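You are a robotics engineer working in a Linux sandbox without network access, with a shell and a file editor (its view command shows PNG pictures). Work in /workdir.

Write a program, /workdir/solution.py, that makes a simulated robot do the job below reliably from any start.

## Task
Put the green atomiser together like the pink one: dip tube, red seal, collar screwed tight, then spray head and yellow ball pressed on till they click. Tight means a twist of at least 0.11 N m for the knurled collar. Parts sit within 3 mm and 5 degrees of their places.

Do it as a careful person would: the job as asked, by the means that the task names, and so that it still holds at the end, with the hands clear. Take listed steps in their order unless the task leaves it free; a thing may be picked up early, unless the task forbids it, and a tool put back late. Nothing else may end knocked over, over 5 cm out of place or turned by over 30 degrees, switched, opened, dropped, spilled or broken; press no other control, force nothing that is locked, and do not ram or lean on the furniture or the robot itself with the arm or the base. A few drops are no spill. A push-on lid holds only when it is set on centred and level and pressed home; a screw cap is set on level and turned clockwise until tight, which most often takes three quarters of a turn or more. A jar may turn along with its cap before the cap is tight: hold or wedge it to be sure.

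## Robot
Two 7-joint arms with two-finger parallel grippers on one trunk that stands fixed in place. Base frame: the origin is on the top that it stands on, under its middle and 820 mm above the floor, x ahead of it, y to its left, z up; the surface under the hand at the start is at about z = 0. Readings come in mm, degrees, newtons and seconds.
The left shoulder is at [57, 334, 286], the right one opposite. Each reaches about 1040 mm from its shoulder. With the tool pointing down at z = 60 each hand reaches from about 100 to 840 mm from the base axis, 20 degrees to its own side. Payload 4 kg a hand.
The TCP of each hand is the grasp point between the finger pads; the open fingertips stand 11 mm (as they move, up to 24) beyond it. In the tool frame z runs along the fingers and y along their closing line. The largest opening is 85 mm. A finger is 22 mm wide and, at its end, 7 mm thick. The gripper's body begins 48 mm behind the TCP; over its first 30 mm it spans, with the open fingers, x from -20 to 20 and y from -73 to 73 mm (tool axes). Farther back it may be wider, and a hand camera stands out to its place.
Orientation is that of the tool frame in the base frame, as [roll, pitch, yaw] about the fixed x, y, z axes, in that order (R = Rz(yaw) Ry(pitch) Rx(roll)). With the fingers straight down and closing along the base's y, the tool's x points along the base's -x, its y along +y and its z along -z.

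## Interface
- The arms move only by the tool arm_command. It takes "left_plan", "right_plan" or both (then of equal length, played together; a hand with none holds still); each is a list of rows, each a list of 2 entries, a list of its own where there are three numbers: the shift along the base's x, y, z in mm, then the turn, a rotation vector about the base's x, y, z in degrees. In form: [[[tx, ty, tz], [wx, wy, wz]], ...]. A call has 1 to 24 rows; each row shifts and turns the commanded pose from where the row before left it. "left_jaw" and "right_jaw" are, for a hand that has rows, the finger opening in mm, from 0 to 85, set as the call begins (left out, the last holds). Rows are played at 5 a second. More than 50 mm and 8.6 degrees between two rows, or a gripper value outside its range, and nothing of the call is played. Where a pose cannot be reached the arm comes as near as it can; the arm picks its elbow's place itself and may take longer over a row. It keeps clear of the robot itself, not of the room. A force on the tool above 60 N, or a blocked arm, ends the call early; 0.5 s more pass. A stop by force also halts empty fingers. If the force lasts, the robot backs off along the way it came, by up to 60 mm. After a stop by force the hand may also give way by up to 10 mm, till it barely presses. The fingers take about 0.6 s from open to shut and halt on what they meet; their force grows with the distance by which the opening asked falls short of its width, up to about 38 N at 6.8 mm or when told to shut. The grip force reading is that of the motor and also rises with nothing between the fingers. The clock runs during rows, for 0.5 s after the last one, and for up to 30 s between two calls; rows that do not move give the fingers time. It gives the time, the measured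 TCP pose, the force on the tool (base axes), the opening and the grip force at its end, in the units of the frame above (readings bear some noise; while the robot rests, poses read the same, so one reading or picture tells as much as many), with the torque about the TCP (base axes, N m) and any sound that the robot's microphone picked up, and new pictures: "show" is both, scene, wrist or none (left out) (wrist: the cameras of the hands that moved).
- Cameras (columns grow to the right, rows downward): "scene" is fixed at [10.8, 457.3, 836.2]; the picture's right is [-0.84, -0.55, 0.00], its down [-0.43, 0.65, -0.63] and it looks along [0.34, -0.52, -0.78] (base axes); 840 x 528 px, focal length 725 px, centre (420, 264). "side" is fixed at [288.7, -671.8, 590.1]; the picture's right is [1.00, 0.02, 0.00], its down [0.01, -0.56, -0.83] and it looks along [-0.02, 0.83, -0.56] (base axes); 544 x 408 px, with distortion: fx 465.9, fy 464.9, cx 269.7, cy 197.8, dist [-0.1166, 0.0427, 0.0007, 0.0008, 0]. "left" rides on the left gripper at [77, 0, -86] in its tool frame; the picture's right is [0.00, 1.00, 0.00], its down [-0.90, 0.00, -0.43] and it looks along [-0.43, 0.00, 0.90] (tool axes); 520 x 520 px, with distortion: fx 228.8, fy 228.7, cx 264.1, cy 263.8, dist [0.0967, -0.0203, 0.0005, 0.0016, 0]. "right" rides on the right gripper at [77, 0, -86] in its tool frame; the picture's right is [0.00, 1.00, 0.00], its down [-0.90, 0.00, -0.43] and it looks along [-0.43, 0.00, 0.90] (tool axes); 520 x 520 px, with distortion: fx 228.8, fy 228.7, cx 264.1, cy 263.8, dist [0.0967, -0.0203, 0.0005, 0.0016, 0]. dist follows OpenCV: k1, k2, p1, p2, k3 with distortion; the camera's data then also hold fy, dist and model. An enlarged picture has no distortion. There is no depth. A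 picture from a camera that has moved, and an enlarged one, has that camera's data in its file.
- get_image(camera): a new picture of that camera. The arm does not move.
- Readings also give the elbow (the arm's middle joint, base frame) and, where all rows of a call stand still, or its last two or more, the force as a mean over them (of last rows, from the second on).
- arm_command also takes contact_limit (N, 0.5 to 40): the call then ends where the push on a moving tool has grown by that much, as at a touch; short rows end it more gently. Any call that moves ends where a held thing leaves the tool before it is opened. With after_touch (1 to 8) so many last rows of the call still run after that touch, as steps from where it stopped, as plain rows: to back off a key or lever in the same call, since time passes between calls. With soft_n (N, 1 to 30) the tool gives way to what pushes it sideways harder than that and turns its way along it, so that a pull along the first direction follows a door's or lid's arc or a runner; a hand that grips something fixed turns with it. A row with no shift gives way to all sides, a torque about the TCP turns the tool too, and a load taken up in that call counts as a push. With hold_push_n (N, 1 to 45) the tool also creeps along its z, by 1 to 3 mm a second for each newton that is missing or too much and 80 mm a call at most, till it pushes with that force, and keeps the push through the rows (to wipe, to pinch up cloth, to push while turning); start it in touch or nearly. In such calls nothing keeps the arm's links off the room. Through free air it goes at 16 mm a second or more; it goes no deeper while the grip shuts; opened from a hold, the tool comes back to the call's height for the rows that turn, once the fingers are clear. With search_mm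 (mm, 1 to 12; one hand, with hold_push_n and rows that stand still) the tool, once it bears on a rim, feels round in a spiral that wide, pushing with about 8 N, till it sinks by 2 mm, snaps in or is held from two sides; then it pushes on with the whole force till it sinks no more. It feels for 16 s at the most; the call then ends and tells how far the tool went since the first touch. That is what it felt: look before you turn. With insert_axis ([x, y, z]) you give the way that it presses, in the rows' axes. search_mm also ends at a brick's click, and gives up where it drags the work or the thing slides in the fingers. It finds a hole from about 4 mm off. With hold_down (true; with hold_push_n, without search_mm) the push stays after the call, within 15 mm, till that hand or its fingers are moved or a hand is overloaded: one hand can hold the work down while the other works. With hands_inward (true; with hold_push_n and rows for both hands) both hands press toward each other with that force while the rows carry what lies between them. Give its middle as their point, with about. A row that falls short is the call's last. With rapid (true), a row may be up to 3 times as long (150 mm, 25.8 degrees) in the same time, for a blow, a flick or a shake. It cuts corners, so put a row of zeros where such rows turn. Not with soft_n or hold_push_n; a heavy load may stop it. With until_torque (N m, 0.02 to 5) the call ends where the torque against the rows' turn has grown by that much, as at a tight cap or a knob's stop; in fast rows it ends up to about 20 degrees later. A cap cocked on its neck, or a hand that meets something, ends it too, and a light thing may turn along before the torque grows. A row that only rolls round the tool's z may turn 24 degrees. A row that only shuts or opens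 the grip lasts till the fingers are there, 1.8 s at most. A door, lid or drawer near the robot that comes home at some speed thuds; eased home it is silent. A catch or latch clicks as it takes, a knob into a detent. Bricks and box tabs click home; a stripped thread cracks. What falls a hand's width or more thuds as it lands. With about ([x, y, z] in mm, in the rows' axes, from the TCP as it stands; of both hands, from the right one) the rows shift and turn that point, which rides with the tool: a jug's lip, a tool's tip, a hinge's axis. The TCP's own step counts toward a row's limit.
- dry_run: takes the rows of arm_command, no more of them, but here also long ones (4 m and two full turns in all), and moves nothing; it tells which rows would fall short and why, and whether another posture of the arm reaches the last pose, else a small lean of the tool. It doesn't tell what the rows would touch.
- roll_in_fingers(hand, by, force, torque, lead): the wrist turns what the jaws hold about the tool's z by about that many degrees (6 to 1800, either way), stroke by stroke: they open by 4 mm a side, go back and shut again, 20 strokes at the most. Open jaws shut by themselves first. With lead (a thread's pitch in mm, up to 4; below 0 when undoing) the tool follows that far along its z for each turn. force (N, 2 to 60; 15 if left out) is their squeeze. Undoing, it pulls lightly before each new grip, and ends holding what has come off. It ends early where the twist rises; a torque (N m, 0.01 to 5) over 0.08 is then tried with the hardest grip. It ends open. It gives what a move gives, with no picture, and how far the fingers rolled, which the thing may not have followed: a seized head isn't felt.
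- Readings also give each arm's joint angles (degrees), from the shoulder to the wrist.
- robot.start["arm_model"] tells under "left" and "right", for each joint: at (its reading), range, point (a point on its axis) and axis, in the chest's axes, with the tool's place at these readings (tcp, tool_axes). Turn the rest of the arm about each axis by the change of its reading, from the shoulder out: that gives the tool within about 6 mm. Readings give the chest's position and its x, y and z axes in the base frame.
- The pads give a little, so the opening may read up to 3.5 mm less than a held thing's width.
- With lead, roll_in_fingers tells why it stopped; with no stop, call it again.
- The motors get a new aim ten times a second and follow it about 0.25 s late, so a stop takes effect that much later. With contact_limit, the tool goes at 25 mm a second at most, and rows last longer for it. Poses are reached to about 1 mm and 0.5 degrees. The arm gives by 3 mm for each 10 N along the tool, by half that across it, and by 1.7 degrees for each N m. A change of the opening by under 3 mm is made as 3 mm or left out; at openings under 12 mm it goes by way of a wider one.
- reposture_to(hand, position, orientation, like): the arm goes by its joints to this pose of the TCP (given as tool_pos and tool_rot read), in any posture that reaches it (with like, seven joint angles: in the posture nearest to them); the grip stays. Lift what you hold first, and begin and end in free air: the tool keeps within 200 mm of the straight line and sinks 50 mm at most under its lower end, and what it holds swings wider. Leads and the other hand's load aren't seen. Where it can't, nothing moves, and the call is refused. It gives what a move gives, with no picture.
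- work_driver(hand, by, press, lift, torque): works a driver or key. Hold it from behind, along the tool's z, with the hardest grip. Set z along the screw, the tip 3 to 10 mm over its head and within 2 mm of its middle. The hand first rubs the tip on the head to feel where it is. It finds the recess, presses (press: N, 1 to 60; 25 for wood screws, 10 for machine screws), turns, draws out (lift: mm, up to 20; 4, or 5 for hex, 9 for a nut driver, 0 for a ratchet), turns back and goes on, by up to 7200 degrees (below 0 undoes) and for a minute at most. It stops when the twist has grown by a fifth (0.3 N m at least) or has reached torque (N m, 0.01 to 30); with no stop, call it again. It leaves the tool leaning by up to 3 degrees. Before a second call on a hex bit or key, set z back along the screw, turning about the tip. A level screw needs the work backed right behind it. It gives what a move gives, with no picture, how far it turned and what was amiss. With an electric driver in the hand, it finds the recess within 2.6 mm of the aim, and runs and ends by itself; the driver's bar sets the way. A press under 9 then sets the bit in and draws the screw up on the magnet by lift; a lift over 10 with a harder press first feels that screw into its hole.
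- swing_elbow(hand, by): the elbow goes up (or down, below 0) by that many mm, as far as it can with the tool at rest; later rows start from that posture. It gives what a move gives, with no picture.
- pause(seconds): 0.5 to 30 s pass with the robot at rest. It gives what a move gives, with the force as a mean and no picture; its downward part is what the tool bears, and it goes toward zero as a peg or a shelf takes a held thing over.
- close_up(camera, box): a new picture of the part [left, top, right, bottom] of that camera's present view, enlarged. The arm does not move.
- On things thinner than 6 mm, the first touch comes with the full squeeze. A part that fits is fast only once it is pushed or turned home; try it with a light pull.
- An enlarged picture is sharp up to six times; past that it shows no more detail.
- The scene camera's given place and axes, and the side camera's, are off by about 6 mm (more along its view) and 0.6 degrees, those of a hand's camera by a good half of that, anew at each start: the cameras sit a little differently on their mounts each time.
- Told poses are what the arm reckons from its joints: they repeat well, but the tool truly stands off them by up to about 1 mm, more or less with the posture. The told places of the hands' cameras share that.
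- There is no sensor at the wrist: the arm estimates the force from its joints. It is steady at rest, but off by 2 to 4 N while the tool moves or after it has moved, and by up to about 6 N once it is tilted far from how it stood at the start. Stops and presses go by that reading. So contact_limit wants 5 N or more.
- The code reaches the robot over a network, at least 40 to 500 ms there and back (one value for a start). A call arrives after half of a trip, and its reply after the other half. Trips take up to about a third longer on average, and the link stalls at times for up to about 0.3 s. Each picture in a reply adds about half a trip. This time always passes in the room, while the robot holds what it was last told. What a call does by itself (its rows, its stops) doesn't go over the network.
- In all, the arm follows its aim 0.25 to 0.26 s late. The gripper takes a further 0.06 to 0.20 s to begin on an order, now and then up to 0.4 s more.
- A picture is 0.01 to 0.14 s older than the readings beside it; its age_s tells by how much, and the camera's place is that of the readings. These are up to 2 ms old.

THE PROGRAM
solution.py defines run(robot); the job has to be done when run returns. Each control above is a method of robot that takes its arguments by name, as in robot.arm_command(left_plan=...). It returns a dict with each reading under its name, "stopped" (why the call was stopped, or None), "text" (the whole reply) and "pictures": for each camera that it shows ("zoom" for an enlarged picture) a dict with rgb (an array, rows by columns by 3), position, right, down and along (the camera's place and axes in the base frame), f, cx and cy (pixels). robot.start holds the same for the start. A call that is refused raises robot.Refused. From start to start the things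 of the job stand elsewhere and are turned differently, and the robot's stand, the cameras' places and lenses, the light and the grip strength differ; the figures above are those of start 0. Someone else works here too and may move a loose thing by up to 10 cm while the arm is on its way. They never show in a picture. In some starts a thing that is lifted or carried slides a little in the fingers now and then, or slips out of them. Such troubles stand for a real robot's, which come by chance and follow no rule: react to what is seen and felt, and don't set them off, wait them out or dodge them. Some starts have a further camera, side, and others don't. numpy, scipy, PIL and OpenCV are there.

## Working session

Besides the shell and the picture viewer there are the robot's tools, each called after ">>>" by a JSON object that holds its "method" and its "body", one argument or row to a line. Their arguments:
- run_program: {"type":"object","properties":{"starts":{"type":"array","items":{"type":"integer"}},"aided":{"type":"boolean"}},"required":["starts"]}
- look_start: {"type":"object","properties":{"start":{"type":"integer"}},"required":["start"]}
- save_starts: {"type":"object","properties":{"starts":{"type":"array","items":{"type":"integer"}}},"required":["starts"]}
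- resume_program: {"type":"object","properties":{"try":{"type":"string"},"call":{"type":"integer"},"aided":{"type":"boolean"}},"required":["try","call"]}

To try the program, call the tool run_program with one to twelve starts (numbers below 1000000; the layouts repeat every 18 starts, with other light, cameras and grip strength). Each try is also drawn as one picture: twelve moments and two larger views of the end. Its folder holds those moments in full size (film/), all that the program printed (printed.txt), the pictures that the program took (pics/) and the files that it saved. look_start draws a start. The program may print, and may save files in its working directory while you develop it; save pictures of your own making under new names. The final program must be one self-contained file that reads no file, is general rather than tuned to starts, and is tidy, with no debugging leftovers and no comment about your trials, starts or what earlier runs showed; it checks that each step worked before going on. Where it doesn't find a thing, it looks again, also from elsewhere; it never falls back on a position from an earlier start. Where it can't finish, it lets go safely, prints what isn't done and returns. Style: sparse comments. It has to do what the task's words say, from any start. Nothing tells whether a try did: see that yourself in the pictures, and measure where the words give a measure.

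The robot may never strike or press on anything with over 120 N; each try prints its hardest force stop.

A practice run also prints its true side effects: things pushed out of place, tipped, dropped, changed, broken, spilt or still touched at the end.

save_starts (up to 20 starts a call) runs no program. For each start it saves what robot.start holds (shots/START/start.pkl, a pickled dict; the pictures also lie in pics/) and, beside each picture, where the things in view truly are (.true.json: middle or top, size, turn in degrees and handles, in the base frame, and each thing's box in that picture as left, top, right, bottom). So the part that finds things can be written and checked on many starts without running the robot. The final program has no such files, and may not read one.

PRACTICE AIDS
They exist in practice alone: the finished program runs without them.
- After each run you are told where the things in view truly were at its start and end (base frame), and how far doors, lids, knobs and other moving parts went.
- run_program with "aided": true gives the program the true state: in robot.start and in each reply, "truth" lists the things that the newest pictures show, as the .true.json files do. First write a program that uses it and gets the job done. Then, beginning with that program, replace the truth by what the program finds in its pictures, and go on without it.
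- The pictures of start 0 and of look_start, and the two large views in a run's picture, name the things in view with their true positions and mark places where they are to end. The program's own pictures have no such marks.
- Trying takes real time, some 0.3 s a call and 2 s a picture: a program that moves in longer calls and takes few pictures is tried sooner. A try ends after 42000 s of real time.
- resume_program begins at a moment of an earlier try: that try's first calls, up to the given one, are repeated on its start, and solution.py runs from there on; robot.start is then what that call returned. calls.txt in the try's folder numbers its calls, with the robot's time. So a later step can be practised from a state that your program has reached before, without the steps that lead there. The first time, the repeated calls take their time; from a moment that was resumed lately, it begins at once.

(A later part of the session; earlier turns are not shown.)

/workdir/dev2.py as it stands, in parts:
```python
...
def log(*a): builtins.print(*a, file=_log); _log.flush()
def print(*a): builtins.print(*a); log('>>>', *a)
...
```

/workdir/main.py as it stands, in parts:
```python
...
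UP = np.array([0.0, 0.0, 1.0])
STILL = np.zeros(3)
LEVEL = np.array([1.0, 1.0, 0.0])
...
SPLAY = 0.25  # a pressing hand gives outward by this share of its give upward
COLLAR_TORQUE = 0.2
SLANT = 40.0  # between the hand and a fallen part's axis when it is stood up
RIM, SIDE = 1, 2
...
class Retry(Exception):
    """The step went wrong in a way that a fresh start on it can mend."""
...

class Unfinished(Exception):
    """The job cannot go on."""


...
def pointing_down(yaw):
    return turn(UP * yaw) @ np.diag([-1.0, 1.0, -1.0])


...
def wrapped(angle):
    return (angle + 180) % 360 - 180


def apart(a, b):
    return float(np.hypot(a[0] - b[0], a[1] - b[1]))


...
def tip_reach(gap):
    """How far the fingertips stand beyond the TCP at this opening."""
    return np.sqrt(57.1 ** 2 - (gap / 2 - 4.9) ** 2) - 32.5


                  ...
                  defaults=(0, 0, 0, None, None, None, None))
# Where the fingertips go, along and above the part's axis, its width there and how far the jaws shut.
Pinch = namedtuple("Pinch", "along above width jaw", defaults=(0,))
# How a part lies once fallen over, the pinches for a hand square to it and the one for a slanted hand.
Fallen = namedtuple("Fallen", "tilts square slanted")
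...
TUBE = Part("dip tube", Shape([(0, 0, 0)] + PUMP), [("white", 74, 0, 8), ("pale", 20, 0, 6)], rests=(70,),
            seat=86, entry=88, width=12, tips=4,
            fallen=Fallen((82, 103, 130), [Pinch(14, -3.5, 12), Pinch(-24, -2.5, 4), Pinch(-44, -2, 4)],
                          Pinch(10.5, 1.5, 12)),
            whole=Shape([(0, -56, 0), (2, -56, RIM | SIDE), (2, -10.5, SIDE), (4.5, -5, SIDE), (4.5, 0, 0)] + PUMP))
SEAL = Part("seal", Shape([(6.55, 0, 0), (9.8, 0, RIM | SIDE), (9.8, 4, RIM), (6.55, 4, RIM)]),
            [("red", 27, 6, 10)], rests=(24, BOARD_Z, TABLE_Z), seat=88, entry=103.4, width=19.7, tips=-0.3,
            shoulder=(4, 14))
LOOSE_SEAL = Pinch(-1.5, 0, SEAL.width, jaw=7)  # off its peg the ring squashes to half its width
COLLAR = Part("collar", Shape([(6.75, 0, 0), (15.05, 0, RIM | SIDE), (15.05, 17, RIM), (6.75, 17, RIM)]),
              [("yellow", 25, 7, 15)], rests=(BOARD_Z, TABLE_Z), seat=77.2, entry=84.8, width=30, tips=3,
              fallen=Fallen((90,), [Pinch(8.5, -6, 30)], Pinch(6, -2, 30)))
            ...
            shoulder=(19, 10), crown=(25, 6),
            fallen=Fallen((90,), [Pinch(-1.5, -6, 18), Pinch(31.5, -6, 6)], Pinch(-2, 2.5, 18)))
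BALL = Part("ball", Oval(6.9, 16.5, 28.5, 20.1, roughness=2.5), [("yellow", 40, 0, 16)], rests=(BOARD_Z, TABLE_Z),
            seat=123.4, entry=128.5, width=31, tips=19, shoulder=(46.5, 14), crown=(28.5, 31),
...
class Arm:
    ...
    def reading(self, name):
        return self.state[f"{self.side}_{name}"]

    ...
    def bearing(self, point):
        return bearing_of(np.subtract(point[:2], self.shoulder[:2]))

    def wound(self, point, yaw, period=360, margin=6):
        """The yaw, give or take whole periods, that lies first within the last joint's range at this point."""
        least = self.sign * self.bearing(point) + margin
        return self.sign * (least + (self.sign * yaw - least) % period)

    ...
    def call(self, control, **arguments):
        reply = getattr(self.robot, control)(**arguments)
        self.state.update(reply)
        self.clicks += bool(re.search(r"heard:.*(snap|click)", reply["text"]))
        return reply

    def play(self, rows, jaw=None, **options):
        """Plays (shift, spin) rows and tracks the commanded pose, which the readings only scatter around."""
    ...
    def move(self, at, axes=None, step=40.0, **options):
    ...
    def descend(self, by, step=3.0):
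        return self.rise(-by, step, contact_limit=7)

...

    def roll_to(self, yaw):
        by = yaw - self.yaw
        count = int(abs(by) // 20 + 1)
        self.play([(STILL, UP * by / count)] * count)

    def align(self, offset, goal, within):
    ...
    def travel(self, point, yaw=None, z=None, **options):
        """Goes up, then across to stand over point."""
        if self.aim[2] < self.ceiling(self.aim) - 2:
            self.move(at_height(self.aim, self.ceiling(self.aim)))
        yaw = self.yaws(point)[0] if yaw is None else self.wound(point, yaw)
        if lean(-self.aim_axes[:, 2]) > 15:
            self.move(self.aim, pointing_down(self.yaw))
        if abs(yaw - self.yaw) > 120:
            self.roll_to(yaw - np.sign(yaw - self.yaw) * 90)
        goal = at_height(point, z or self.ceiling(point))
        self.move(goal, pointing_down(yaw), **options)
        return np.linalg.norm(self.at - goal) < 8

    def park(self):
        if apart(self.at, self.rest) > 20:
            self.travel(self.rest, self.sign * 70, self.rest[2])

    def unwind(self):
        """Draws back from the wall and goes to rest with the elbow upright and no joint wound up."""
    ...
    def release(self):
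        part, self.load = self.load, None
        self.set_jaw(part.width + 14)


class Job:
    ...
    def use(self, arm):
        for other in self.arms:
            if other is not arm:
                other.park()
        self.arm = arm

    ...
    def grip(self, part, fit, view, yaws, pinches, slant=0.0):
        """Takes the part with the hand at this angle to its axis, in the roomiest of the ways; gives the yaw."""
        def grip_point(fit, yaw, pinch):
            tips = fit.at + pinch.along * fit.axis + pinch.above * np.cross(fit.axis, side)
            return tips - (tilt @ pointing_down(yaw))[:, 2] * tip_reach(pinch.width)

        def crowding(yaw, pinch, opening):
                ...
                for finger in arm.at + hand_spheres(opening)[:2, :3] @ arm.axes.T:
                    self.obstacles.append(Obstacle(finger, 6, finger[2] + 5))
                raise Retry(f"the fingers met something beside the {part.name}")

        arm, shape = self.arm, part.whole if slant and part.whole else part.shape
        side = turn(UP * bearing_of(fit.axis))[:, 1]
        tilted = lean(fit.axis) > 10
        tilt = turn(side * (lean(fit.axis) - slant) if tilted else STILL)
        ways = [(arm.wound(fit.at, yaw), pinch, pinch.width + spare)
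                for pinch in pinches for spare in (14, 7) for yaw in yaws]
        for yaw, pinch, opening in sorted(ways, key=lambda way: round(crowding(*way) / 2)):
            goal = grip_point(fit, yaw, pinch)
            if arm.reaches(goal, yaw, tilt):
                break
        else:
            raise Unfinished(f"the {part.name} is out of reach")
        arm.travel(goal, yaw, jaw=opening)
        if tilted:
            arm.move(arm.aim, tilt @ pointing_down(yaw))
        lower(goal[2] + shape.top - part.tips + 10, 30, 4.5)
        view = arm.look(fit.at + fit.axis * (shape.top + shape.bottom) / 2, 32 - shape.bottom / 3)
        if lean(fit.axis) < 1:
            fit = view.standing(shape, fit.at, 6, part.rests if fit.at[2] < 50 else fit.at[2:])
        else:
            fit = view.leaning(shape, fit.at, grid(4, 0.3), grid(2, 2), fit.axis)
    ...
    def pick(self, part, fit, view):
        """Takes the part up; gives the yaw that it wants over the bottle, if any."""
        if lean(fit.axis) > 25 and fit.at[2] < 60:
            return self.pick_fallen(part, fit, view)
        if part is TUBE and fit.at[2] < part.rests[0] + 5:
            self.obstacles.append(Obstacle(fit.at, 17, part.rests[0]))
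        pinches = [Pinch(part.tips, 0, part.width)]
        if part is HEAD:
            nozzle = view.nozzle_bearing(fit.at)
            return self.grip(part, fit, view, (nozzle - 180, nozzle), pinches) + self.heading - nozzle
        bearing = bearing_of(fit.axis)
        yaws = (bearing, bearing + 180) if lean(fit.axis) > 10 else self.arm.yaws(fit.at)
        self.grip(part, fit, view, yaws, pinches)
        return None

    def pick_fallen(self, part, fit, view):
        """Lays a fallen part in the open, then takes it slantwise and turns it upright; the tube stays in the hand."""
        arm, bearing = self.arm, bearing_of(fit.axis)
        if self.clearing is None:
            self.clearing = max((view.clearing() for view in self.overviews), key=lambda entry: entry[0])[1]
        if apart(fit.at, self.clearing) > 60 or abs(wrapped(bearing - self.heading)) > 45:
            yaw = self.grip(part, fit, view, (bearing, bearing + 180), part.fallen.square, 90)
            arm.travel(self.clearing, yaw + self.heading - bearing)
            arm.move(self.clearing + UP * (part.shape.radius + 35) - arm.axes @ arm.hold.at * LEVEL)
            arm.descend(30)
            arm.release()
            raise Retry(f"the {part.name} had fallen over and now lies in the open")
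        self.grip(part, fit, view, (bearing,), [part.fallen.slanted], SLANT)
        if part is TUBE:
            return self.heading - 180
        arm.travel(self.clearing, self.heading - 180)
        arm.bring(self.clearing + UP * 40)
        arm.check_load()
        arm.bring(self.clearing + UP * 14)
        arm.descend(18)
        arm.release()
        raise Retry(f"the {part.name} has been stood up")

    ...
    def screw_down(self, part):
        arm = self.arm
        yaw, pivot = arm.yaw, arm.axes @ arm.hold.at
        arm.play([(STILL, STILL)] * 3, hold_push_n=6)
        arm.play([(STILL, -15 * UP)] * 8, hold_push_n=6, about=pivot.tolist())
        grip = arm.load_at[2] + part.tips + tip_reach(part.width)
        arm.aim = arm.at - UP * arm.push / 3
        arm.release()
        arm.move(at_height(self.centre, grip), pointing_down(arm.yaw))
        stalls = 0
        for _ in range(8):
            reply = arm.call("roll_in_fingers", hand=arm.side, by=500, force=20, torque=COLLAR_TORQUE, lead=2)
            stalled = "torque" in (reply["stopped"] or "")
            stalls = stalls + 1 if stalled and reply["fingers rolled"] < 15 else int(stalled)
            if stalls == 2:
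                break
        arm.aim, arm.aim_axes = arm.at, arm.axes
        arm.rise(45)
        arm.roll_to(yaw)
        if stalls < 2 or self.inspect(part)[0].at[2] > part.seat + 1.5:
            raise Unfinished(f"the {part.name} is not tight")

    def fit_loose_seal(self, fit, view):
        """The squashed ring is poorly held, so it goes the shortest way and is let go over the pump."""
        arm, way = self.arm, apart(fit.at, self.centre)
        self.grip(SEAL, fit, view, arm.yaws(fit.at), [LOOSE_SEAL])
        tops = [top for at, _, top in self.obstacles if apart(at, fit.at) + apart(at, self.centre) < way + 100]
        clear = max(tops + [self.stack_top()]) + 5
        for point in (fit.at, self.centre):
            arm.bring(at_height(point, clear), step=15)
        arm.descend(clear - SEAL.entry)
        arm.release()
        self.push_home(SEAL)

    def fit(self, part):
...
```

```bash
cd /workdir && grep -E "^#(11[0-9]|12[5-9]|13[0-9]|14[0-8]) " runs/044_start7/log.txt | sed -E "s/F \[[^]]*\] gap [0-9.]*//; s/\['hardest.*'\]//" | cut -c1-260; echo; grep -n -B6 -A3 "upper arm" runs/044_start5/log.txt | grep "#" | sed -E "s/F \[[^]]*\] gap [0-9.]*//; s/\['(hardest|stops).*'\]//; s/the commanded pose.*  J/J/" | cut -c1-240 | head -30
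```

```text
#111 200s l   [330.0, 539.1, 268.8] y70      J [-19, 7, 21, 107, -2, 66, 151] [107, 353, 703]
#112 204s r   [298.5, 30.2, 214.4] y0      J [14, 43, -75, 96, 43, 76, 83] [337, -272, 597]
#116 216s r   [297.7, 30.2, 214.8] y-101      J [63, 22, 9, 97, -4, 61, 26] [137, -193, 676]
#117 219s r  {'jaw': 26.0} [279.7, 32.5, 214.8] y-191      J [79, 22, 28, 99, -12, 62, -58] [96, -173, 675]
#118 222s r   [279.7, 32.8, 214.9] y-191 tilt0.3,-55.0      J [121, 36, 39, 112, 41, 55, -126] [-64, -110, 623]
#119 229s r  {'cl': 7} [279.5, 33.2, 71.6] y-191 tilt0.1,-55.0      J [102, 51, 12, 113, 59, 52, -157] [-6, -8, 548]
#125 236s r   [279.3, 32.7, 57.7] y-191 tilt0.1,-55.0      J [102, 53, 11, 113, 61, 53, -160] [-2, 1, 538]
#126 238s r   [279.6, 33.5, 213.8] y-191 tilt0.0,-55.0      J [100, 32, 9, 111, 54, 67, -139] [25, -108, 641]
#127 241s r   [279.0, 32.0, 214.0] y-191      J [56, 21, -4, 98, 2, 61, -72] [150, -208, 679]
#128 243s r   [279.5, 32.2, 213.8] y-101      J [15, 42, -75, 97, 42, 75, -20] [332, -269, 601]
#129 246s r   [291.3, -102.4, 213.6] y-11      J [-8, 58, -107, 114, 54, 90, 58] [406, -396, 517]
#131 248s r   [275.8, -99.1, 184.3] y-11 tilt0.0,36.0      J [26, 40, -82, 132, 67, 88, 22] [305, -221, 610]
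#133 250s r   [273.0, -98.1, 177.7] y-11 tilt0.0,36.0      J [28, 41, -81, 132, 67, 88, 20] [305, -212, 607]
#134 251s r   [272.7, -99.2, 177.8] y-11 tilt0.0,36.0      J [28, 41, -81, 132, 67, 88, 20] [305, -213, 608]
#135 252s r   [272.5, -99.1, 178.1] y-11 tilt0.0,36.0      J [28, 41, -81, 132, 67, 88, 20] [304, -213, 608]
#136 253s r   [272.2, -99.0, 178.2] y-11 tilt0.0,36.0      J [28, 41, -81, 132, 67, 88, 20] [304, -213, 609]
#137 254s r   [272.0, -99.0, 178.3] y-11 tilt0.0,36.0      J [28, 41, -81, 132, 67, 88, 20] [303, -213, 609]
#138 254s r   [272.1, -99.9, 215.0] y-11 tilt0.0,35.9      J [22, 37, -88, 129, 63, 90, 27] [294, -247, 626]
#139 256s r   [272.8, -99.3, 215.3] y-11      J [-7, 56, -107, 116, 52, 88, 56] [400, -388, 528]
#140 257s r  {'jaw': 26.0} [292.0, -101.8, 218.0] y0   ['the right upper arm leant on something, up to 31 N', 'hardest press of base, trunk or arm so far: 31 N']   J [-8, 58, -108, 114, 55, 92, 68] [410, -392, 512]
#141 259s r   [296.7, -103.8, 207.0] y-0 tilt0.3,2.4  stopped in row 3 (right hand): the arm was blocked (upper arm on something outside); the commanded pose is now the measured one ['the right upper arm leant on something, up to 72 N', 'hardest press of base,
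#143 262s r   [296.4, -104.4, 215.1] y-0 tilt0.3,2.3      J [-9, 55, -106, 115, 54, 89, 70] [395, -397, 532]
#144 264s r  {'jaw': 85.0} [329.8, 150.1, 269.3] y0      J [32, 59, -88, 63, 61, 102, 83] [370, -153, 510]
#146 267s r  {'jaw': 85.0} [330.0, -100.1, 270.1] y0      J [-11, 54, -108, 103, 51, 96, 80] [388, -408, 539]
#148 270s r   [329.2, -540.5, 269.7] y-70      J [-89, 57, -112, 104, 52, 100, 84] [54, -679, 521]

197-#128 314s r  {'jaw': 0.0} [198.9, 92.3, 41.5] y-182 tilt-0.2,-42.1      J [103, 49, 6, 109, 55, 47, -148] [-7, -20, 562]
198-#129 315s r   [198.7, 91.8, 62.0] y-182 tilt-0.2,-42.0      J [103, 46, 6, 109, 54, 49, -145] [-1, -33, 577]
200-#130 317s r   [198.2, 92.3, 215.0] y-182 tilt-0.2,-42.2      J [100, 29, 2, 103, 45, 66, -126] [28, -130, 655]
201-#131 319s r   [198.6, 93.1, 215.0] y-182      J [65, 24, -10, 94, 4, 62, -78] [138, -179, 671]
202-#132 322s r   [199.3, 93.0, 214.1] y-93      J [30, 48, -80, 93, 48, 81, -28] [335, -187, 570]
203:#133 325s r   [224.6, -17.1, 222.9] y-15 tilt-0.9,1.5  stopped in row 12 (right hand): the arm was blocked (upper arm on something outside); J [12, 58, -106, 110, 56, 92, 39] [407, -269, 517]
206:#135 327s r   [216.3, -34.4, 183.0] y-15 tilt-0.3,39.9   ['the right upper arm leant on something, up to 11 N', 'hardest press of base, trunk or arm so far: 57 N', 'stops so far: 1']   J [48, 48, -76, 120, 64, 100, 10] [274, -104, 570]
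209-#137 330s r   [215.4, -33.6, 174.6] y-13 tilt1.6,41.7      J [52, 49, -72, 119, 64, 100, 10] [263, -90, 565]
210-#138 335s r  {'cl': 7} [215.3, -33.5, 114.2] y-13 tilt1.6,41.6  TOUCH    J [55, 56, -66, 122, 70, 96, 3] [266, -50, 524]
212-#139 336s r  {'jaw': 25.6} [215.4, -33.5, 114.1] y-13 tilt1.6,41.6      J [55, 56, -66, 122, 70, 96, 3] [266, -50, 524]
213-#140 338s r   [215.4, -33.8, 150.1] y-14 tilt1.5,41.6      J [53, 52, -69, 121, 66, 97, 7] [263, -75, 553]
214:#141 340s r   [230.0, -35.6, 154.1] y-13 tilt-0.5,4.2  stopped in row 6 (right hand): the arm was blocked (upper arm on something outside); J [12, 57, -95, 119, 62, 82, 38] [406, -270, 518]
219:#143 342s r   [230.3, -36.1, 214.0] y-13 tilt-0.5,4.0   ['the right upper arm leant on something, up to 13 N', 'hardest press of base, trunk or arm so far: 57 N', 'stops so far: 2']   J [9, 53, -102, 113, 55, 88, 42] [390, -290, 544]
220-#144 345s r   [274.4, 254.2, 212.8] y-0      J [49, 67, -84, 48, 69, 102, 82] [321, -47, 456]
240-#157 370s r  {'jaw': 85.0} [330.6, 149.5, 268.6] y-0      J [31, 59, -88, 63, 61, 102, 83] [371, -154, 508]
242-#159 373s r  {'jaw': 85.0} [329.9, -100.8, 268.5] y-0      J [-11, 54, -108, 103, 51, 96, 80] [389, -407, 537]
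246:#161 376s r   [270.7, 65.3, 226.5] y24  stopped in row 6 (right hand): the arm was blocked (upper arm on something outside); J [21, 60, -96, 91, 60, 96, 89] [401, -215, 504]
247:#162 378s r  {'jaw': 85.0} [260.6, -211.0, 270.1] y-0   ['the right upper arm leant on something, up to 10 N', 'hardest press of base, trunk or arm so far: 57 N', 'stops so far: 3']   J [-29, 54, -126, 120, 42, 98, 74] [348, -510, 534]
249-#164 381s r  {'jaw': 85.0} [280.6, 20.1, 270.4] y-0      J [12, 51, -97, 92, 51, 94, 72] [380, -277, 554]
284-#189 422s r   [232.7, -39.8, 130.0] y-1      J [9, 56, -89, 120, 60, 73, 56] [404, -290, 525]
285-#190 424s r   [232.7, -39.2, 129.6] y-1      J [9, 56, -89, 120, 60, 73, 56] [404, -289, 525]
286-#191 425s r   [232.6, -39.1, 129.2] y-1      J [9, 56, -89, 120, 60, 73, 55] [404, -289, 525]
287-#192 426s r   [233.0, -39.3, 129.1] y-1      J [9, 56, -89, 120, 60, 73, 56] [404, -290, 525]
288-#193 427s r   [232.8, -39.4, 126.8] y-1      J [9, 57, -89, 120, 61, 73, 55] [407, -289, 521]
289-#194 428s r   [232.5, -39.0, 125.5] y-1      J [9, 57, -89, 120, 61, 73, 55] [407, -287, 520]
290:#195 429s r   [232.7, -39.3, 123.5] y-1   ['the right upper arm leant on something, up to 6 N', 'hardest press of base, trunk or arm so far: 57 N', 'stops so far: 3']   J [9, 57, -89, 121, 62, 73, 54] [407, -288, 520]
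291:#196 430s r   [233.0, -39.2, 122.5] y-1   ['the right upper arm leant on something, up to 10 N', 'hardest press of base, trunk or arm so far: 57 N', 'stops so far: 3']   J [9, 57, -89, 121, 62, 72, 54] [407, -287, 520]
292:#197 432s r   [233.4, -39.2, 121.6] y-1   ['the right upper arm leant on something, up to 14 N', 'hardest press of base, trunk or arm so far: 57 N', 'stops so far: 3']   J [9, 57, -88, 121, 62, 72, 54] [407, -287, 520]
293:#198 433s r   [233.6, -39.5, 119.3] y-1   ['the right upper arm leant on something, up to 18 N', 'hardest press of base, trunk or arm so far: 57 N', 'stops so far: 3']   J [9, 57, -88, 121, 62, 72, 54] [407, -286, 520]
294:#199 434s r   [233.6, -39.2, 118.3] y-1   ['the right upper arm leant on something, up to 23 N', 'hardest press of base, trunk or arm so far: 57 N', 'stops so far: 3']   J [9, 57, -88, 121, 63, 72, 54] [407, -286, 520]
```

```bash
cd /workdir && cat > t50.py <<'EOF'
import re,glob,sys,numpy as np
for d in sorted(glob.glob('runs/'+sys.argv[1])):
    try: L=open(d+'/log.txt').read().split('\n')
    except: continue
    best={}
    for l in L:
        m=re.match(r'#(\d+) \d+s (.) .*?(\[[-\d., ]+\]) y(\S+).* J (\[.*?\]) (\[.*?\])$',l)
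        if m:
            e=eval(m[6]); 
            if e[0]>best.get(m[2],[[0]])[0][0]: best[m[2]]=(e,m[1],[round(x) for x in eval(m[3])],m[4])
    mm=[l for l in L if 'MOUNT' in l]
    print(d[5:], mm[-1].split(']')[-2][:10] if mm else '', best, sum('leant' in l for l in L))
EOF
python3 t50.py '02[789]*' | cut -c1-200; python3 t50.py '030*' | cut -c1-200; grep -l swing_elbow *.py
```

```text
027_start0  [301.4  - {'l': ([292, 169, 598], '11', [330, -89, 113], '-10'), 'r': ([281, -183, 612], '70', [374, 103, 216], '0')} 0
027_start4  [297.46 - {'l': ([280, 204, 621], '11', [320, -37, 113], '-10'), 'r': ([345, -139, 529], '129', [355, 158, 54], '48')} 0
028_start58  [297.93 - {'l': ([280, 205, 622], '11', [316, -35, 113], '-10'), 'r': ([407, -315, 524], '130', [298, -31, 150], '0')} 0
028_start59  [233.44 - {'l': ([251, 191, 634], '12', [260, -42, 113], '-10'), 'r': ([380, -299, 558], '124', [234, -40, 148], '-0')} 0
028_start60  [292.54 - {'l': ([353, 273, 582], '216', [298, -26, 168], '0'), 'r': ([400, -313, 534], '121', [292, -26, 149], '0')} 0
028_start61  [ 290.87  {'l': ([282, 155, 598], '11', [310, -104, 113], '-10'), 'r': ([268, 5, 434], '42', [378, 300, 127], '0')} 0
028_start62  [281.53 - {'l': ([277, 187, 617], '11', [306, -58, 113], '-10'), 'r': ([407, -336, 524], '130', [282, -53, 149], '-0')} 0
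028_start63  [314.48   {'l': ([338, 299, 601], '188', [313, 11, 165], '0'), 'r': ([399, -281, 530], '123', [315, 12, 149], '-0')} 0
028_start64  [302.77 - {'l': ([288, 185, 609], '11', [329, -70, 118], '-10'), 'r': ([438, -375, 466], '232', [307, -71, 152], '-5')} 0
028_start65  [272.85 - {'l': ([267, 207, 631], '11', [297, -26, 113], '-10'), 'r': ([403, -300, 529], '128', [273, -23, 151], '0')} 0
030_start59  [233.29 - {'l': ([254, 193, 634], '13', [260, -43, 114], '-10'), 'r': ([382, -297, 555], '124', [234, -40, 149], '-0')} 0
030_start60  [292.46 - {'l': ([281, 210, 624], '13', [320, -30, 113], '-10'), 'r': ([403, -313, 529], '132', [292, -26, 152], '-0')} 0
030_start61  [ 290.72  {'l': ([282, 156, 598], '13', [308, -104, 113], '-10'), 'r': ([304, -150, 577], '47', [391, 101, 98], '0')} 0
030_start62  [281.69 - {'l': ([279, 191, 617], '13', [306, -57, 114], '-10'), 'r': ([392, -334, 545], '137', [281, -52, 149], '0')} 0
030_start63  [314.68   {'l': ([334, 168, 561], '203', [349, -62, 36], '50'), 'r': ([289, -226, 623], '25', [339, 10, 112], '10')} 0
030_start66  [ 308.18  {'l': ([295, 157, 589], '13', [330, -109, 112], '-10'), 'r': ([418, -399, 496], '130', [308, -105, 148], '0')} 0
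030_start67  [302.17 - {'l': ([278, 219, 628], '13', [326, -14, 113], '-10'), 'r': ([394, -301, 541], '132', [302, -12, 148], '0')} 0
030_start68  [308.09 - {'l': ([287, 181, 608], '13', [324, -73, 114], '-10'), 'r': ([396, -358, 538], '123', [309, -67, 148], '0')} 0
```

```bash
cd /workdir && cat > exp50.py <<'EOF'

def run(robot):
    job = Job(robot)
    for arm in job.arms: arm.unwind()
    for arm in job.arms[::-1]:
        job.use(arm); s = arm.sign
        def swing(by=300):
            arm.call("swing_elbow", hand=arm.side, by=by)
        arm.travel((300, -30), 0)
        swing()
        arm.travel((370, -200*s), 0)
        swing()
        arm.travel((300, -30), 0)
        swing()
        arm.roll_to(s*90); arm.roll_to(s*180); swing(); arm.roll_to(s*270); swing()
        arm.roll_to(s*180); swing(); arm.roll_to(s*90); swing(50); arm.roll_to(0); swing(50); swing(); swing()
        arm.roll_to(-s*30)
        arm.park()
        arm.travel((300, -30), 0)
EOF
cat main.py dev2.py exp50.py > solution.py
```

```text
(no output)
```

>>> {"method": "run_program", "body": {
  "starts": [0]
}}

```text
start 0: the program ran to its end; ended at 121 s after 51 calls; force stops 0; side effects: none; picture: runs/045_start0/film.png
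truly, at the start (base frame, mm): dip tube middle [385.0, 125.0, 56.0], turned -98.0 degrees; neck seal middle [370.0, 203.0, 26.0], turned -98.0 degrees; knurled collar middle [282.0, 189.0, 21.0], turned -98.0 degrees; spray head middle [279.0, -168.0, 26.0], turned -98.0 degrees; squeeze ball middle [226.0, -235.0, 36.0], turned -98.0 degrees; roller heater lid middle [574.0, 302.0, 102.0], turned to -0.0 degrees (shut 0.0, open 95.0); nail lamp button middle [530.0, -186.0, 109.0], slid to -0.0 (shut 0.0, open 3.0); toothbrush charger plug middle [632.0, -275.0, 260.0], turned -98.0 degrees; nail lamp plug middle [658.0, -77.0, 260.0], turned -98.0 degrees; roller heater plug middle [714.0, 349.0, 260.0], turned -98.0 degrees; wax warmer plug middle [684.0, 121.0, 260.0], turned -98.0 degrees; ring box middle [562.0, -287.0, 497.0], turned -96.0 degrees; roller heater switch middle [495.0, 237.0, 28.0], turned to -0.0 degrees (shut 0.0, open 50.0); hair dryer switch middle [410.0, 372.0, 48.0], turned to -0.0 degrees (shut 0.0, open 50.0); finished pink atomiser middle [330.0, -246.0, 92.0], turned -98.0 degrees; nail lamp middle [517.0, -129.0, 53.0], turned -98.0 degrees
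truly, at the end (base frame, mm): dip tube middle [385.0, 125.0, 56.0], turned -98.0 degrees; neck seal middle [370.0, 203.0, 26.0], turned -98.0 degrees; knurled collar middle [282.0, 189.0, 21.0], turned -98.0 degrees; spray head middle [279.0, -168.0, 26.0], turned -98.0 degrees; squeeze ball middle [226.0, -235.0, 36.0], turned -98.0 degrees; lavender oil bottle pump middle [317.0, -602.0, 157.0], slid to -0.0 (shut 0.0, open 14.0); green atomiser bottle middle [301.0, -85.0, 49.0], turned -98.0 degrees; atomiser work board middle [305.0, -15.0, 35.0], turned -98.0 degrees; oil diffuser lid middle [459.0, -606.0, 108.0], turned to -0.0 degrees (shut 0.0, open 100.0); lavender oil bottle middle [323.0, -603.0, 67.0], turned -98.0 degrees; wax heat dial middle [448.0, 92.0, 40.0], turned to 0.0 degrees (shut 0.0, open 140.0); diffuser button middle [388.0, -596.0, 21.0], slid to -0.0 (shut 0.0, open 3.0); finished pink atomiser middle [330.0, -246.0, 92.0], turned -98.0 degrees; oil diffuser middle [456.0, -605.0, 45.0], turned -98.0 degrees; curling wand switch middle [229.0, -404.0, 44.0], turned to -0.0 degrees (shut 0.0, open 50.0); curling wand middle [221.0, -504.0, 18.0], turned -98.0 degrees
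truly, parts that move: roller heater lid turns from 0 (shut) to 95 (open) degrees: -0 at the start, -0 to -0 on the way, -0 at the end; nail lamp button slides from 0 (shut) to 3 (open) mm: -0 at the start, -0 to -0 on the way, -0 at the end; roller heater switch turns from 0 (shut) to 50 (open) degrees: -0 at the start, -0 to -0 on the way, -0 at the end; hair dryer switch turns from 0 (shut) to 50 (open) degrees: -0 at the start, -0 to -0 on the way, -0 at the end; ring box lid turns from 0 (shut) to 115 (open) degrees: -0 at the start, -0 to -0 on the way, -0 at the end; cleaner start button slides from 0 (shut) to 3 (open) mm: -0 at the start, -0 to -0 on the way, -0 at the end; ultrasonic cleaner lid turns from 0 (shut) to 100 (open) degrees: -0 at the start, -0 to -0 on the way, -0 at the end; lavender oil bottle pump slides from 0 (shut) to 14 (open) mm: -0 at the start, -0 to -0 on the way, -0 at the end
```

```bash
cd /workdir && sed -E "s/F \[[^]]*\] gap [0-9.]*//" runs/045_start0/log.txt | cut -c1-230 | sed -n 6,52p
```

```text
#6 22s r repo  [329.8, -539.8, 271.0] y-70      J [-33, 7, 5, 106, 0, 67, 149] [99, -362, 704]
#7 26s r   [300.7, -31.1, 214.7] y-0      J [20, 21, -41, 104, 16, 60, 113] [203, -286, 679]
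#8 28s r swin {'by': 300} [300.7, -31.1, 214.8] y-0   ['right hand out of reach, approached as far as the arm can: row 1']   J [26, 19, -32, 105, 12, 59, 117] [185, -275, 684]
#9 30s r   [370.4, 199.2, 214.1] y-0      J [49, 49, -26, 52, 19, 83, 110] [271, -94, 563]
#10 31s r swin {'by': 300} [370.5, 199.0, 214.4] y-0   ['right hand out of reach, approached as far as the arm can: row 1']   J [53, 47, -16, 53, 11, 81, 114] [250, -86, 572]
#11 33s r   [301.0, -29.8, 214.2] y-0      J [36, 18, -19, 105, 6, 59, 122] [165, -260, 687]
#12 34s r swin {'by': 300} [301.0, -29.9, 214.2] y-0   ['right hand out of reach, approached as far as the arm can: row 1']   J [36, 18, -19, 105, 6, 59, 122] [165, -260, 687]
#13 36s r   [299.4, -29.8, 214.6] y-90      J [91, 21, 54, 107, -20, 62, 60] [65, -173, 676]
#14 38s r   [300.2, -29.6, 214.7] y-180      J [106, 44, 94, 108, -45, 80, -1] [-12, -40, 582]
#15 41s r swin {'by': 300} [300.4, -29.9, 214.2] y-180   ['right hand out of reach, approached as far as the arm can: row 1']   J [73, 17, 28, 107, -9, 58, -41] [103, -213, 688]
#16 43s r   [300.1, -31.1, 214.1] y-270      J [106, 46, 96, 107, -46, 82, -89] [-11, -29, 571]
#17 46s r swin {'by': 300} [300.5, -30.7, 214.1] y-270   ['right hand out of reach, approached as far as the arm can: row 1']   J [79, 18, 36, 106, -12, 60, -128] [93, -201, 685]
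#18 48s r   [300.0, -30.9, 214.3] y-180      J [24, 20, -36, 105, 14, 59, -66] [190, -280, 683]
#19 49s r swin {'by': 300} [299.9, -30.9, 214.2] y-180   ['right hand out of reach, approached as far as the arm can: row 1']   J [34, 18, -23, 106, 8, 58, -60] [167, -265, 688]
#20 52s r   [299.8, -30.2, 214.3] y-90      J [1, 48, -90, 104, 49, 80, -12] [368, -334, 573]
#21 53s r swin {'by': 50} [299.4, -30.2, 214.0] y-90      J [3, 37, -77, 105, 39, 70, -1] [308, -329, 626]
#22 55s r   [299.4, -30.2, 214.2] y0      J [2, 56, -98, 104, 54, 88, 72] [403, -328, 529]
#23 56s r swin {'by': 50} [299.7, -30.3, 214.3] y0      J [1, 46, -88, 104, 47, 79, 80] [360, -334, 581]
#24 59s r swin {'by': 300} [299.3, -30.4, 213.8] y0   ['right hand out of reach, approached as far as the arm can: row 1']   J [40, 17, -14, 105, 5, 58, 124] [157, -256, 688]
#25 60s r swin {'by': 300} [299.5, -30.4, 213.7] y0   ['right hand out of reach, approached as far as the arm can: row 1']   J [40, 17, -14, 105, 5, 58, 124] [158, -256, 688]
#26 61s r   [299.8, -30.6, 214.1] y30      J [23, 20, -37, 105, 14, 60, 145] [193, -280, 682]
#27 65s r   [330.6, -539.5, 268.7] y-70      J [-31, 8, 8, 106, -1, 67, 149] [105, -363, 703]
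#28 69s r   [300.9, -31.2, 214.0] y0      J [24, 20, -35, 105, 13, 59, 116] [190, -279, 683]
#29 73s r   [330.6, -539.3, 269.1] y-70      J [-31, 7, 8, 106, -1, 67, 150] [104, -362, 703]
#30 77s l   [298.6, -30.1, 213.9] y0      J [28, 28, -42, 96, 20, 64, 105] [234, 246, 660]
#31 79s l swin {'by': 300} [298.7, -29.0, 214.7] y-0   ['left hand out of reach, approached as far as the arm can: row 1']   J [50, 22, -8, 97, 3, 61, 121] [165, 212, 676]
#32 81s l   [368.1, -199.8, 213.8] y-0      J [56, 47, -8, 53, 6, 80, 117] [235, 80, 575]
#33 82s l swin {'by': 300} [368.3, -199.2, 214.2] y-0   ['left hand out of reach, approached as far as the arm can: row 1']   J [56, 46, -8, 54, 6, 80, 117] [234, 81, 576]
#34 84s l   [298.2, -30.5, 215.0] y-0      J [49, 22, -10, 97, 4, 61, 120] [169, 213, 675]
#35 85s l swin {'by': 300} [298.3, -30.5, 214.9] y-0   ['left hand out of reach, approached as far as the arm can: row 1']   J [49, 22, -10, 97, 4, 61, 120] [169, 213, 675]
#36 88s l   [298.8, -30.2, 214.5] y90      J [98, 32, 65, 99, -31, 69, 65] [36, 101, 638]
#37 89s l   [298.8, -29.7, 214.9] y180      J [105, 55, 98, 99, -54, 91, -3] [-17, -10, 522]
#38 92s l swin {'by': 300} [298.8, -29.9, 214.6] y180   ['left hand out of reach, approached as far as the arm can: row 1']   J [82, 24, 36, 98, -15, 63, -41] [91, 158, 669]
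#39 94s l   [298.6, -30.6, 214.8] y270      J [104, 45, 86, 98, -45, 81, -102] [-5, 34, 578]
#40 97s l swin {'by': 300} [299.2, -30.0, 214.7] y270   ['left hand out of reach, approached as far as the arm can: row 1']   J [71, 22, 20, 97, -8, 62, -138] [118, 178, 674]
#41 99s l   [299.2, -30.2, 214.4] y180      J [22, 31, -52, 96, 27, 66, -82] [262, 256, 648]
#42 101s l swin {'by': 300} [299.0, -29.9, 214.5] y180   ['left hand out of reach, approached as far as the arm can: row 1']   J [41, 24, -21, 97, 10, 62, -66] [189, 225, 673]
#43 103s l   [298.1, -29.8, 214.2] y90      J [12, 53, -88, 96, 53, 85, -16] [387, 271, 544]
#44 104s l swin {'by': 50} [298.0, -30.0, 214.3] y90      J [13, 45, -77, 96, 45, 77, -8] [346, 274, 590]
#45 106s l   [297.7, -29.6, 214.4] y-0      J [13, 60, -96, 96, 59, 92, 69] [414, 264, 504]
#46 108s l swin {'by': 50} [298.0, -29.8, 214.6] y0      J [12, 51, -86, 96, 52, 84, 76] [380, 273, 554]
#47 110s l swin {'by': 300} [297.6, -30.2, 213.8] y-0   ['left hand out of reach, approached as far as the arm can: row 1']   J [40, 24, -22, 96, 10, 62, 114] [192, 226, 672]
#48 111s l swin {'by': 300} [297.8, -30.2, 213.9] y-0   ['left hand out of reach, approached as far as the arm can: row 1']   J [40, 24, -23, 96, 10, 62, 114] [192, 226, 672]
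#49 112s l   [297.7, -30.4, 214.5] y-30      J [26, 29, -46, 96, 22, 65, 132] [244, 250, 656]
#50 117s l   [329.1, 539.4, 269.8] y70      J [-41, 7, -3, 106, 0, 67, 148] [96, 368, 703]
#51 120s l   [298.3, -30.7, 214.3] y-0      J [26, 29, -45, 96, 22, 64, 103] [242, 249, 657]
```

```bash
cd /workdir && cp main.py main_v5.py && python3 - <<'EOF'
s = open('main.py').read()
def rep(a, b, n=1):
    global s
    assert s.count(a) == n, (a, s.count(a))
    s = s.replace(a, b)
rep('''    def roll_to(self, yaw):
        by = yaw - self.yaw
        count = int(abs(by) // 20 + 1)
        self.play([(STILL, UP * by / count)] * count)
''', '''    def lift_elbow(self):
        if abs(self.reading("joint angles")[2]) > 48:
            self.call("swing_elbow", hand=self.side, by=300)

    def roll_to(self, yaw, **options):
        """Rolls in stages, since the elbow swings along and has to be kept off the wall."""
        by = yaw - self.yaw
        stages = int(abs(by) // 45 + 1)
        for _ in range(stages):
            self.play([(STILL, UP * by / stages / 3)] * 3, **options)
            self.lift_elbow()
''')
rep('''        if abs(yaw - self.yaw) > 120:
            self.roll_to(yaw - np.sign(yaw - self.yaw) * 90)
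''', '''        self.lift_elbow()
        twist = yaw - self.bearing(point) - self.yaw + self.bearing(self.aim)
        if abs(twist) > 45:
            self.roll_to(self.yaw + twist - np.sign(twist) * 20)
''')
rep('''        arm.play([(STILL, -15 * UP)] * 8, hold_push_n=6, about=pivot.tolist())
''', '''        arm.roll_to(yaw - FIRST_TURN, hold_push_n=6, about=pivot.tolist())
''')
open('main.py', 'w').write(s)
EOF
grep -E "hold_push|roll" runs/030_start60/log.txt | sed -E "s/F \[[^]]*\] gap [0-9.]*//" | cut -c1-330
```

```text
#124 200s r  {'hold_push_n': 6} [291.8, -25.7, 110.3] y-0      J [35, 28, -24, 114, 17, 41, 110] [227, -222, 657]
#125 204s r  {'hold_push_n': 6} [292.1, -25.1, 109.7] y-120      J [58, 26, 7, 115, -5, 39, 12] [164, -176, 663]
#128 242s r roll {'by': 500, 'force': 20, 'torque': 0.2, 'lead': 2} [291.2, -25.8, 108.1] y-260   ['fingers rolled: 500.0', 'strokes: 4']   J [78, 28, 35, 117, -24, 41, -109] [108, -132, 654]
#129 294s r roll {'by': 500, 'force': 20, 'torque': 0.2, 'lead': 2} [291.6, -25.8, 106.3] y-199  the twist at the wrist rose to the torque asked for ['fingers rolled: 462.0', 'strokes: 6']   J [69, 27, 22, 116, -15, 39, -56] [135, -153, 660]
#130 306s r roll {'by': 500, 'force': 20, 'torque': 0.2, 'lead': 2} [291.2, -25.7, 106.2] y-204  the twist at the wrist rose to the torque asked for ['fingers rolled: 2.0', 'strokes: 2']   J [70, 27, 23, 116, -16, 39, -62] [132, -150, 659]
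```

```bash
cd /workdir && python3 - <<'EOF'
s = open('main.py').read()
def rep(a, b, n=1):
    global s
    assert s.count(a) == n, (a, s.count(a))
    s = s.replace(a, b)
rep('''        yaw, pivot = arm.yaw, arm.axes @ arm.hold.at
        arm.play([(STILL, STILL)] * 3, hold_push_n=6)
        arm.roll_to(yaw - FIRST_TURN, hold_push_n=6, about=pivot.tolist())
''', '''        yaw = arm.yaw
        arm.play([(STILL, STILL)] * 3, hold_push_n=6)
        for _ in range(3):
            arm.roll_to(arm.yaw - FIRST_TURN / 3, hold_push_n=6, about=(arm.axes @ arm.hold.at).tolist())
''')
rep('''COLLAR_TORQUE = 0.2
''', '''FIRST_TURN, COLLAR_TORQUE = 120, 0.2
''')
rep('''            if stalls == 2:
                break
''', '''            if stalls == 2 or arm.gap < part.width / 2:
                break
''')
rep('''        self.grip(part, fit, view, yaws, pinches)
        return None
''', '''        self.grip(part, fit, view, yaws, pinches)
        yaws = self.arm.yaws(self.centre)
        return next(yaw for yaw in yaws if part is not COLLAR or yaw - FIRST_TURN in yaws)
''')
rep('''gives the yaw that it wants over the bottle, if any."""''', '''gives the yaw that it wants over the bottle."""''')
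# pinches
rep('''# Where the fingertips go, along and above the part's axis, its width there and how far the jaws shut.
Pinch = namedtuple("Pinch", "along above width jaw", defaults=(0,))
''', '''# Where the fingertips go, along and above the part's axis; its width there; how far the jaws shut;
# a shift along the tool's x and a turn of the hand, for a part that lies hard against something.
Pinch = namedtuple("Pinch", "along above width jaw aside turn", defaults=(0, 0, 0))
''')
rep('''LOOSE_SEAL = Pinch(-1.5, 0, SEAL.width, jaw=7)  # off its peg the ring squashes to half its width
''', '''# Off its peg the ring squashes to half its width.
LOOSE_SEAL = [Pinch(-1.5, 0, SEAL.width, 7, aside) for aside in (0, 4, -4)]
''')
rep('''arm.yaws(fit.at), [LOOSE_SEAL])''', '''arm.yaws(fit.at), LOOSE_SEAL)''')
rep('''            fallen=Fallen((90,), [Pinch(-1.5, -6, 18), Pinch(31.5, -6, 6)], Pinch(-2, 2.5, 18)))
''', '''            fallen=Fallen((90,), [Pinch(-1.5, -6, 18)] + [Pinch(13.7, -6, 27.5, 0, aside, 90) for aside in (0, 6, -6)],
                          Pinch(-2, 2.5, 18)))
''')
rep('''            return tips - (tilt @ pointing_down(yaw))[:, 2] * tip_reach(pinch.width)
''', '''            return tips + tilt @ pointing_down(yaw) @ [pinch.aside, 0, -tip_reach(pinch.width)]
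''')
rep('''        ways = [(arm.wound(fit.at, yaw), pinch, pinch.width + spare)
''', '''        ways = [(arm.wound(fit.at, yaw + pinch.turn), pinch, pinch.width + spare)
''')
rep('''            raise Unfinished(f"the {part.name} is out of reach")
''', '''            raise OutOfReach(f"the {part.name} is out of reach")
''')
rep('''class Unfinished(Exception):''', '''class OutOfReach(Retry):
    """The arm cannot take the part the way it lies."""


class Unfinished(Exception):''')
rep('''        if apart(fit.at, self.clearing) > 60 or abs(wrapped(bearing - self.heading)) > 45:
            yaw = self.grip(part, fit, view, (bearing, bearing + 180), part.fallen.square, 90)
            arm.travel(self.clearing, yaw + self.heading - bearing)
            arm.move(self.clearing + UP * (part.shape.radius + 35) - arm.axes @ arm.hold.at * LEVEL)
            arm.descend(30)
            arm.release()
            raise Retry(f"the {part.name} had fallen over and now lies in the open")
        self.grip(part, fit, view, (bearing,), [part.fallen.slanted], SLANT)
        if part is TUBE:
            return self.heading - 180
        arm.travel(self.clearing, self.heading - 180)
''', '''        if apart(fit.at, self.clearing) < 60 and abs(wrapped(bearing - self.heading)) < 45:
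            with suppress(OutOfReach):
                self.grip(part, fit, view, (bearing,), [part.fallen.slanted], SLANT)
                return self.heading - 180 if part is TUBE else self.stand_up(part)
        yaw = self.grip(part, fit, view, (bearing, bearing + 180), part.fallen.square, 90)
        arm.travel(self.clearing, yaw + self.heading - bearing)
        arm.move(self.clearing + UP * (part.shape.radius + 35) - arm.axes @ arm.hold.at * LEVEL)
        arm.descend(30)
        arm.release()
        raise Retry(f"the {part.name} had fallen over and now lies in the open")

    def stand_up(self, part):
        arm = self.arm
        arm.travel(self.clearing, self.heading - 180)
''')
open('main.py', 'w').write(s)
EOF
cat > exp51.py <<'EOF'

_find = Job.find
def find(self, part, either_hand=True):
    if part is COLLAR:
        self.use(self.arms[0]); either_hand = False
    return _find(self, part, either_hand)
Job.find = find
EOF
cat main.py dev2.py exp51.py > solution.py; awk 'length > 120' main.py; cat sm.py
```

```text
import sys,glob,re
# one summary per run
for a in sys.argv[1:]:
  for d in sorted(glob.glob(f'runs/{a}')):
    L=open(d+'/log.txt').read().split('\n')
    calls=[l for l in L if l.startswith('#')]
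    print('##',d[5:],calls[-1].split()[:2] if calls else '')
    out=[]; cur=''
    for l in L:
        if l.startswith('=='): out.append('\n  '+l.split()[2][:4]+':' if l.startswith('== pick') else ' '+l.split()[1][:5])
        elif l.startswith('>>>'): out.append(' <'+l[4:]+'>')
        elif 'MOUNT' in l: out.append(' M'+str([round(float(x),1) for x in re.findall(r'-?[\d.]+',l)[:3]]).replace(' ','')+('FAIL' if 'None' in l else ''))
        elif 'fit v' in l and 'zs15' not in l and 'zs10' not in l:
            sup=re.search(r'sup ([\d.]+)',l).group(1)[1:]; nums=[[float(x) for x in g.split()] for g in re.findall(r'\[([^\]]*)\]',l)]
            if 'HELD' in l: out.append(f' H({nums[1][0]:.1f},{nums[1][1]:.1f},{nums[1][2]:.1f} l{nums[2][0]:.0f},{nums[2][1]:.0f} {sup})')
            elif 'zs2.5' in l: out.append(f' z{nums[0][2]:.1f} l{nums[2][0]:.0f},{nums[2][1]:.0f} {sup}')
            else: out.append(' '+sup)
        elif 'dry' in l and 'False' in l: out.append(' dryX')
        elif l.startswith('#'):
            F=re.search(r'F \[[^\]]*, (-?\d+)\]',l).group(1); z=re.search(r'(-?[\d.]+) *\] y',l).group(1)
            if 'heard' in l: out.append(' '+re.search(r'heard: ([^\']*)',l).group(1)+'@'+F)
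            if 'TOUCH' in l: out.append(f' T{z}')
            elif 'roll' in l: out.append(' r'+re.search(r'rolled: (-?\d+)',l).group(1)+('!' if 'torque asked' in l else ''))
            elif 'reach' in l: out.append(' REACH')
            else:
                m=re.search(r'gap [\d.]+ (\S.*?)   J',l)
                if m and 'heard' not in l and m.group(1).strip(): out.append(' {'+m.group(1)[:90]+'}')
            if "'jaw': 0.0" in l: out.append(' '+l.split()[2]+'g'+re.search(r'gap ([\d.]+)',l).group(1))
    print(''.join(out))
    T=[l for l in L if l.startswith('   T')]
    if T: print(T[-1].replace(', ',','))
```

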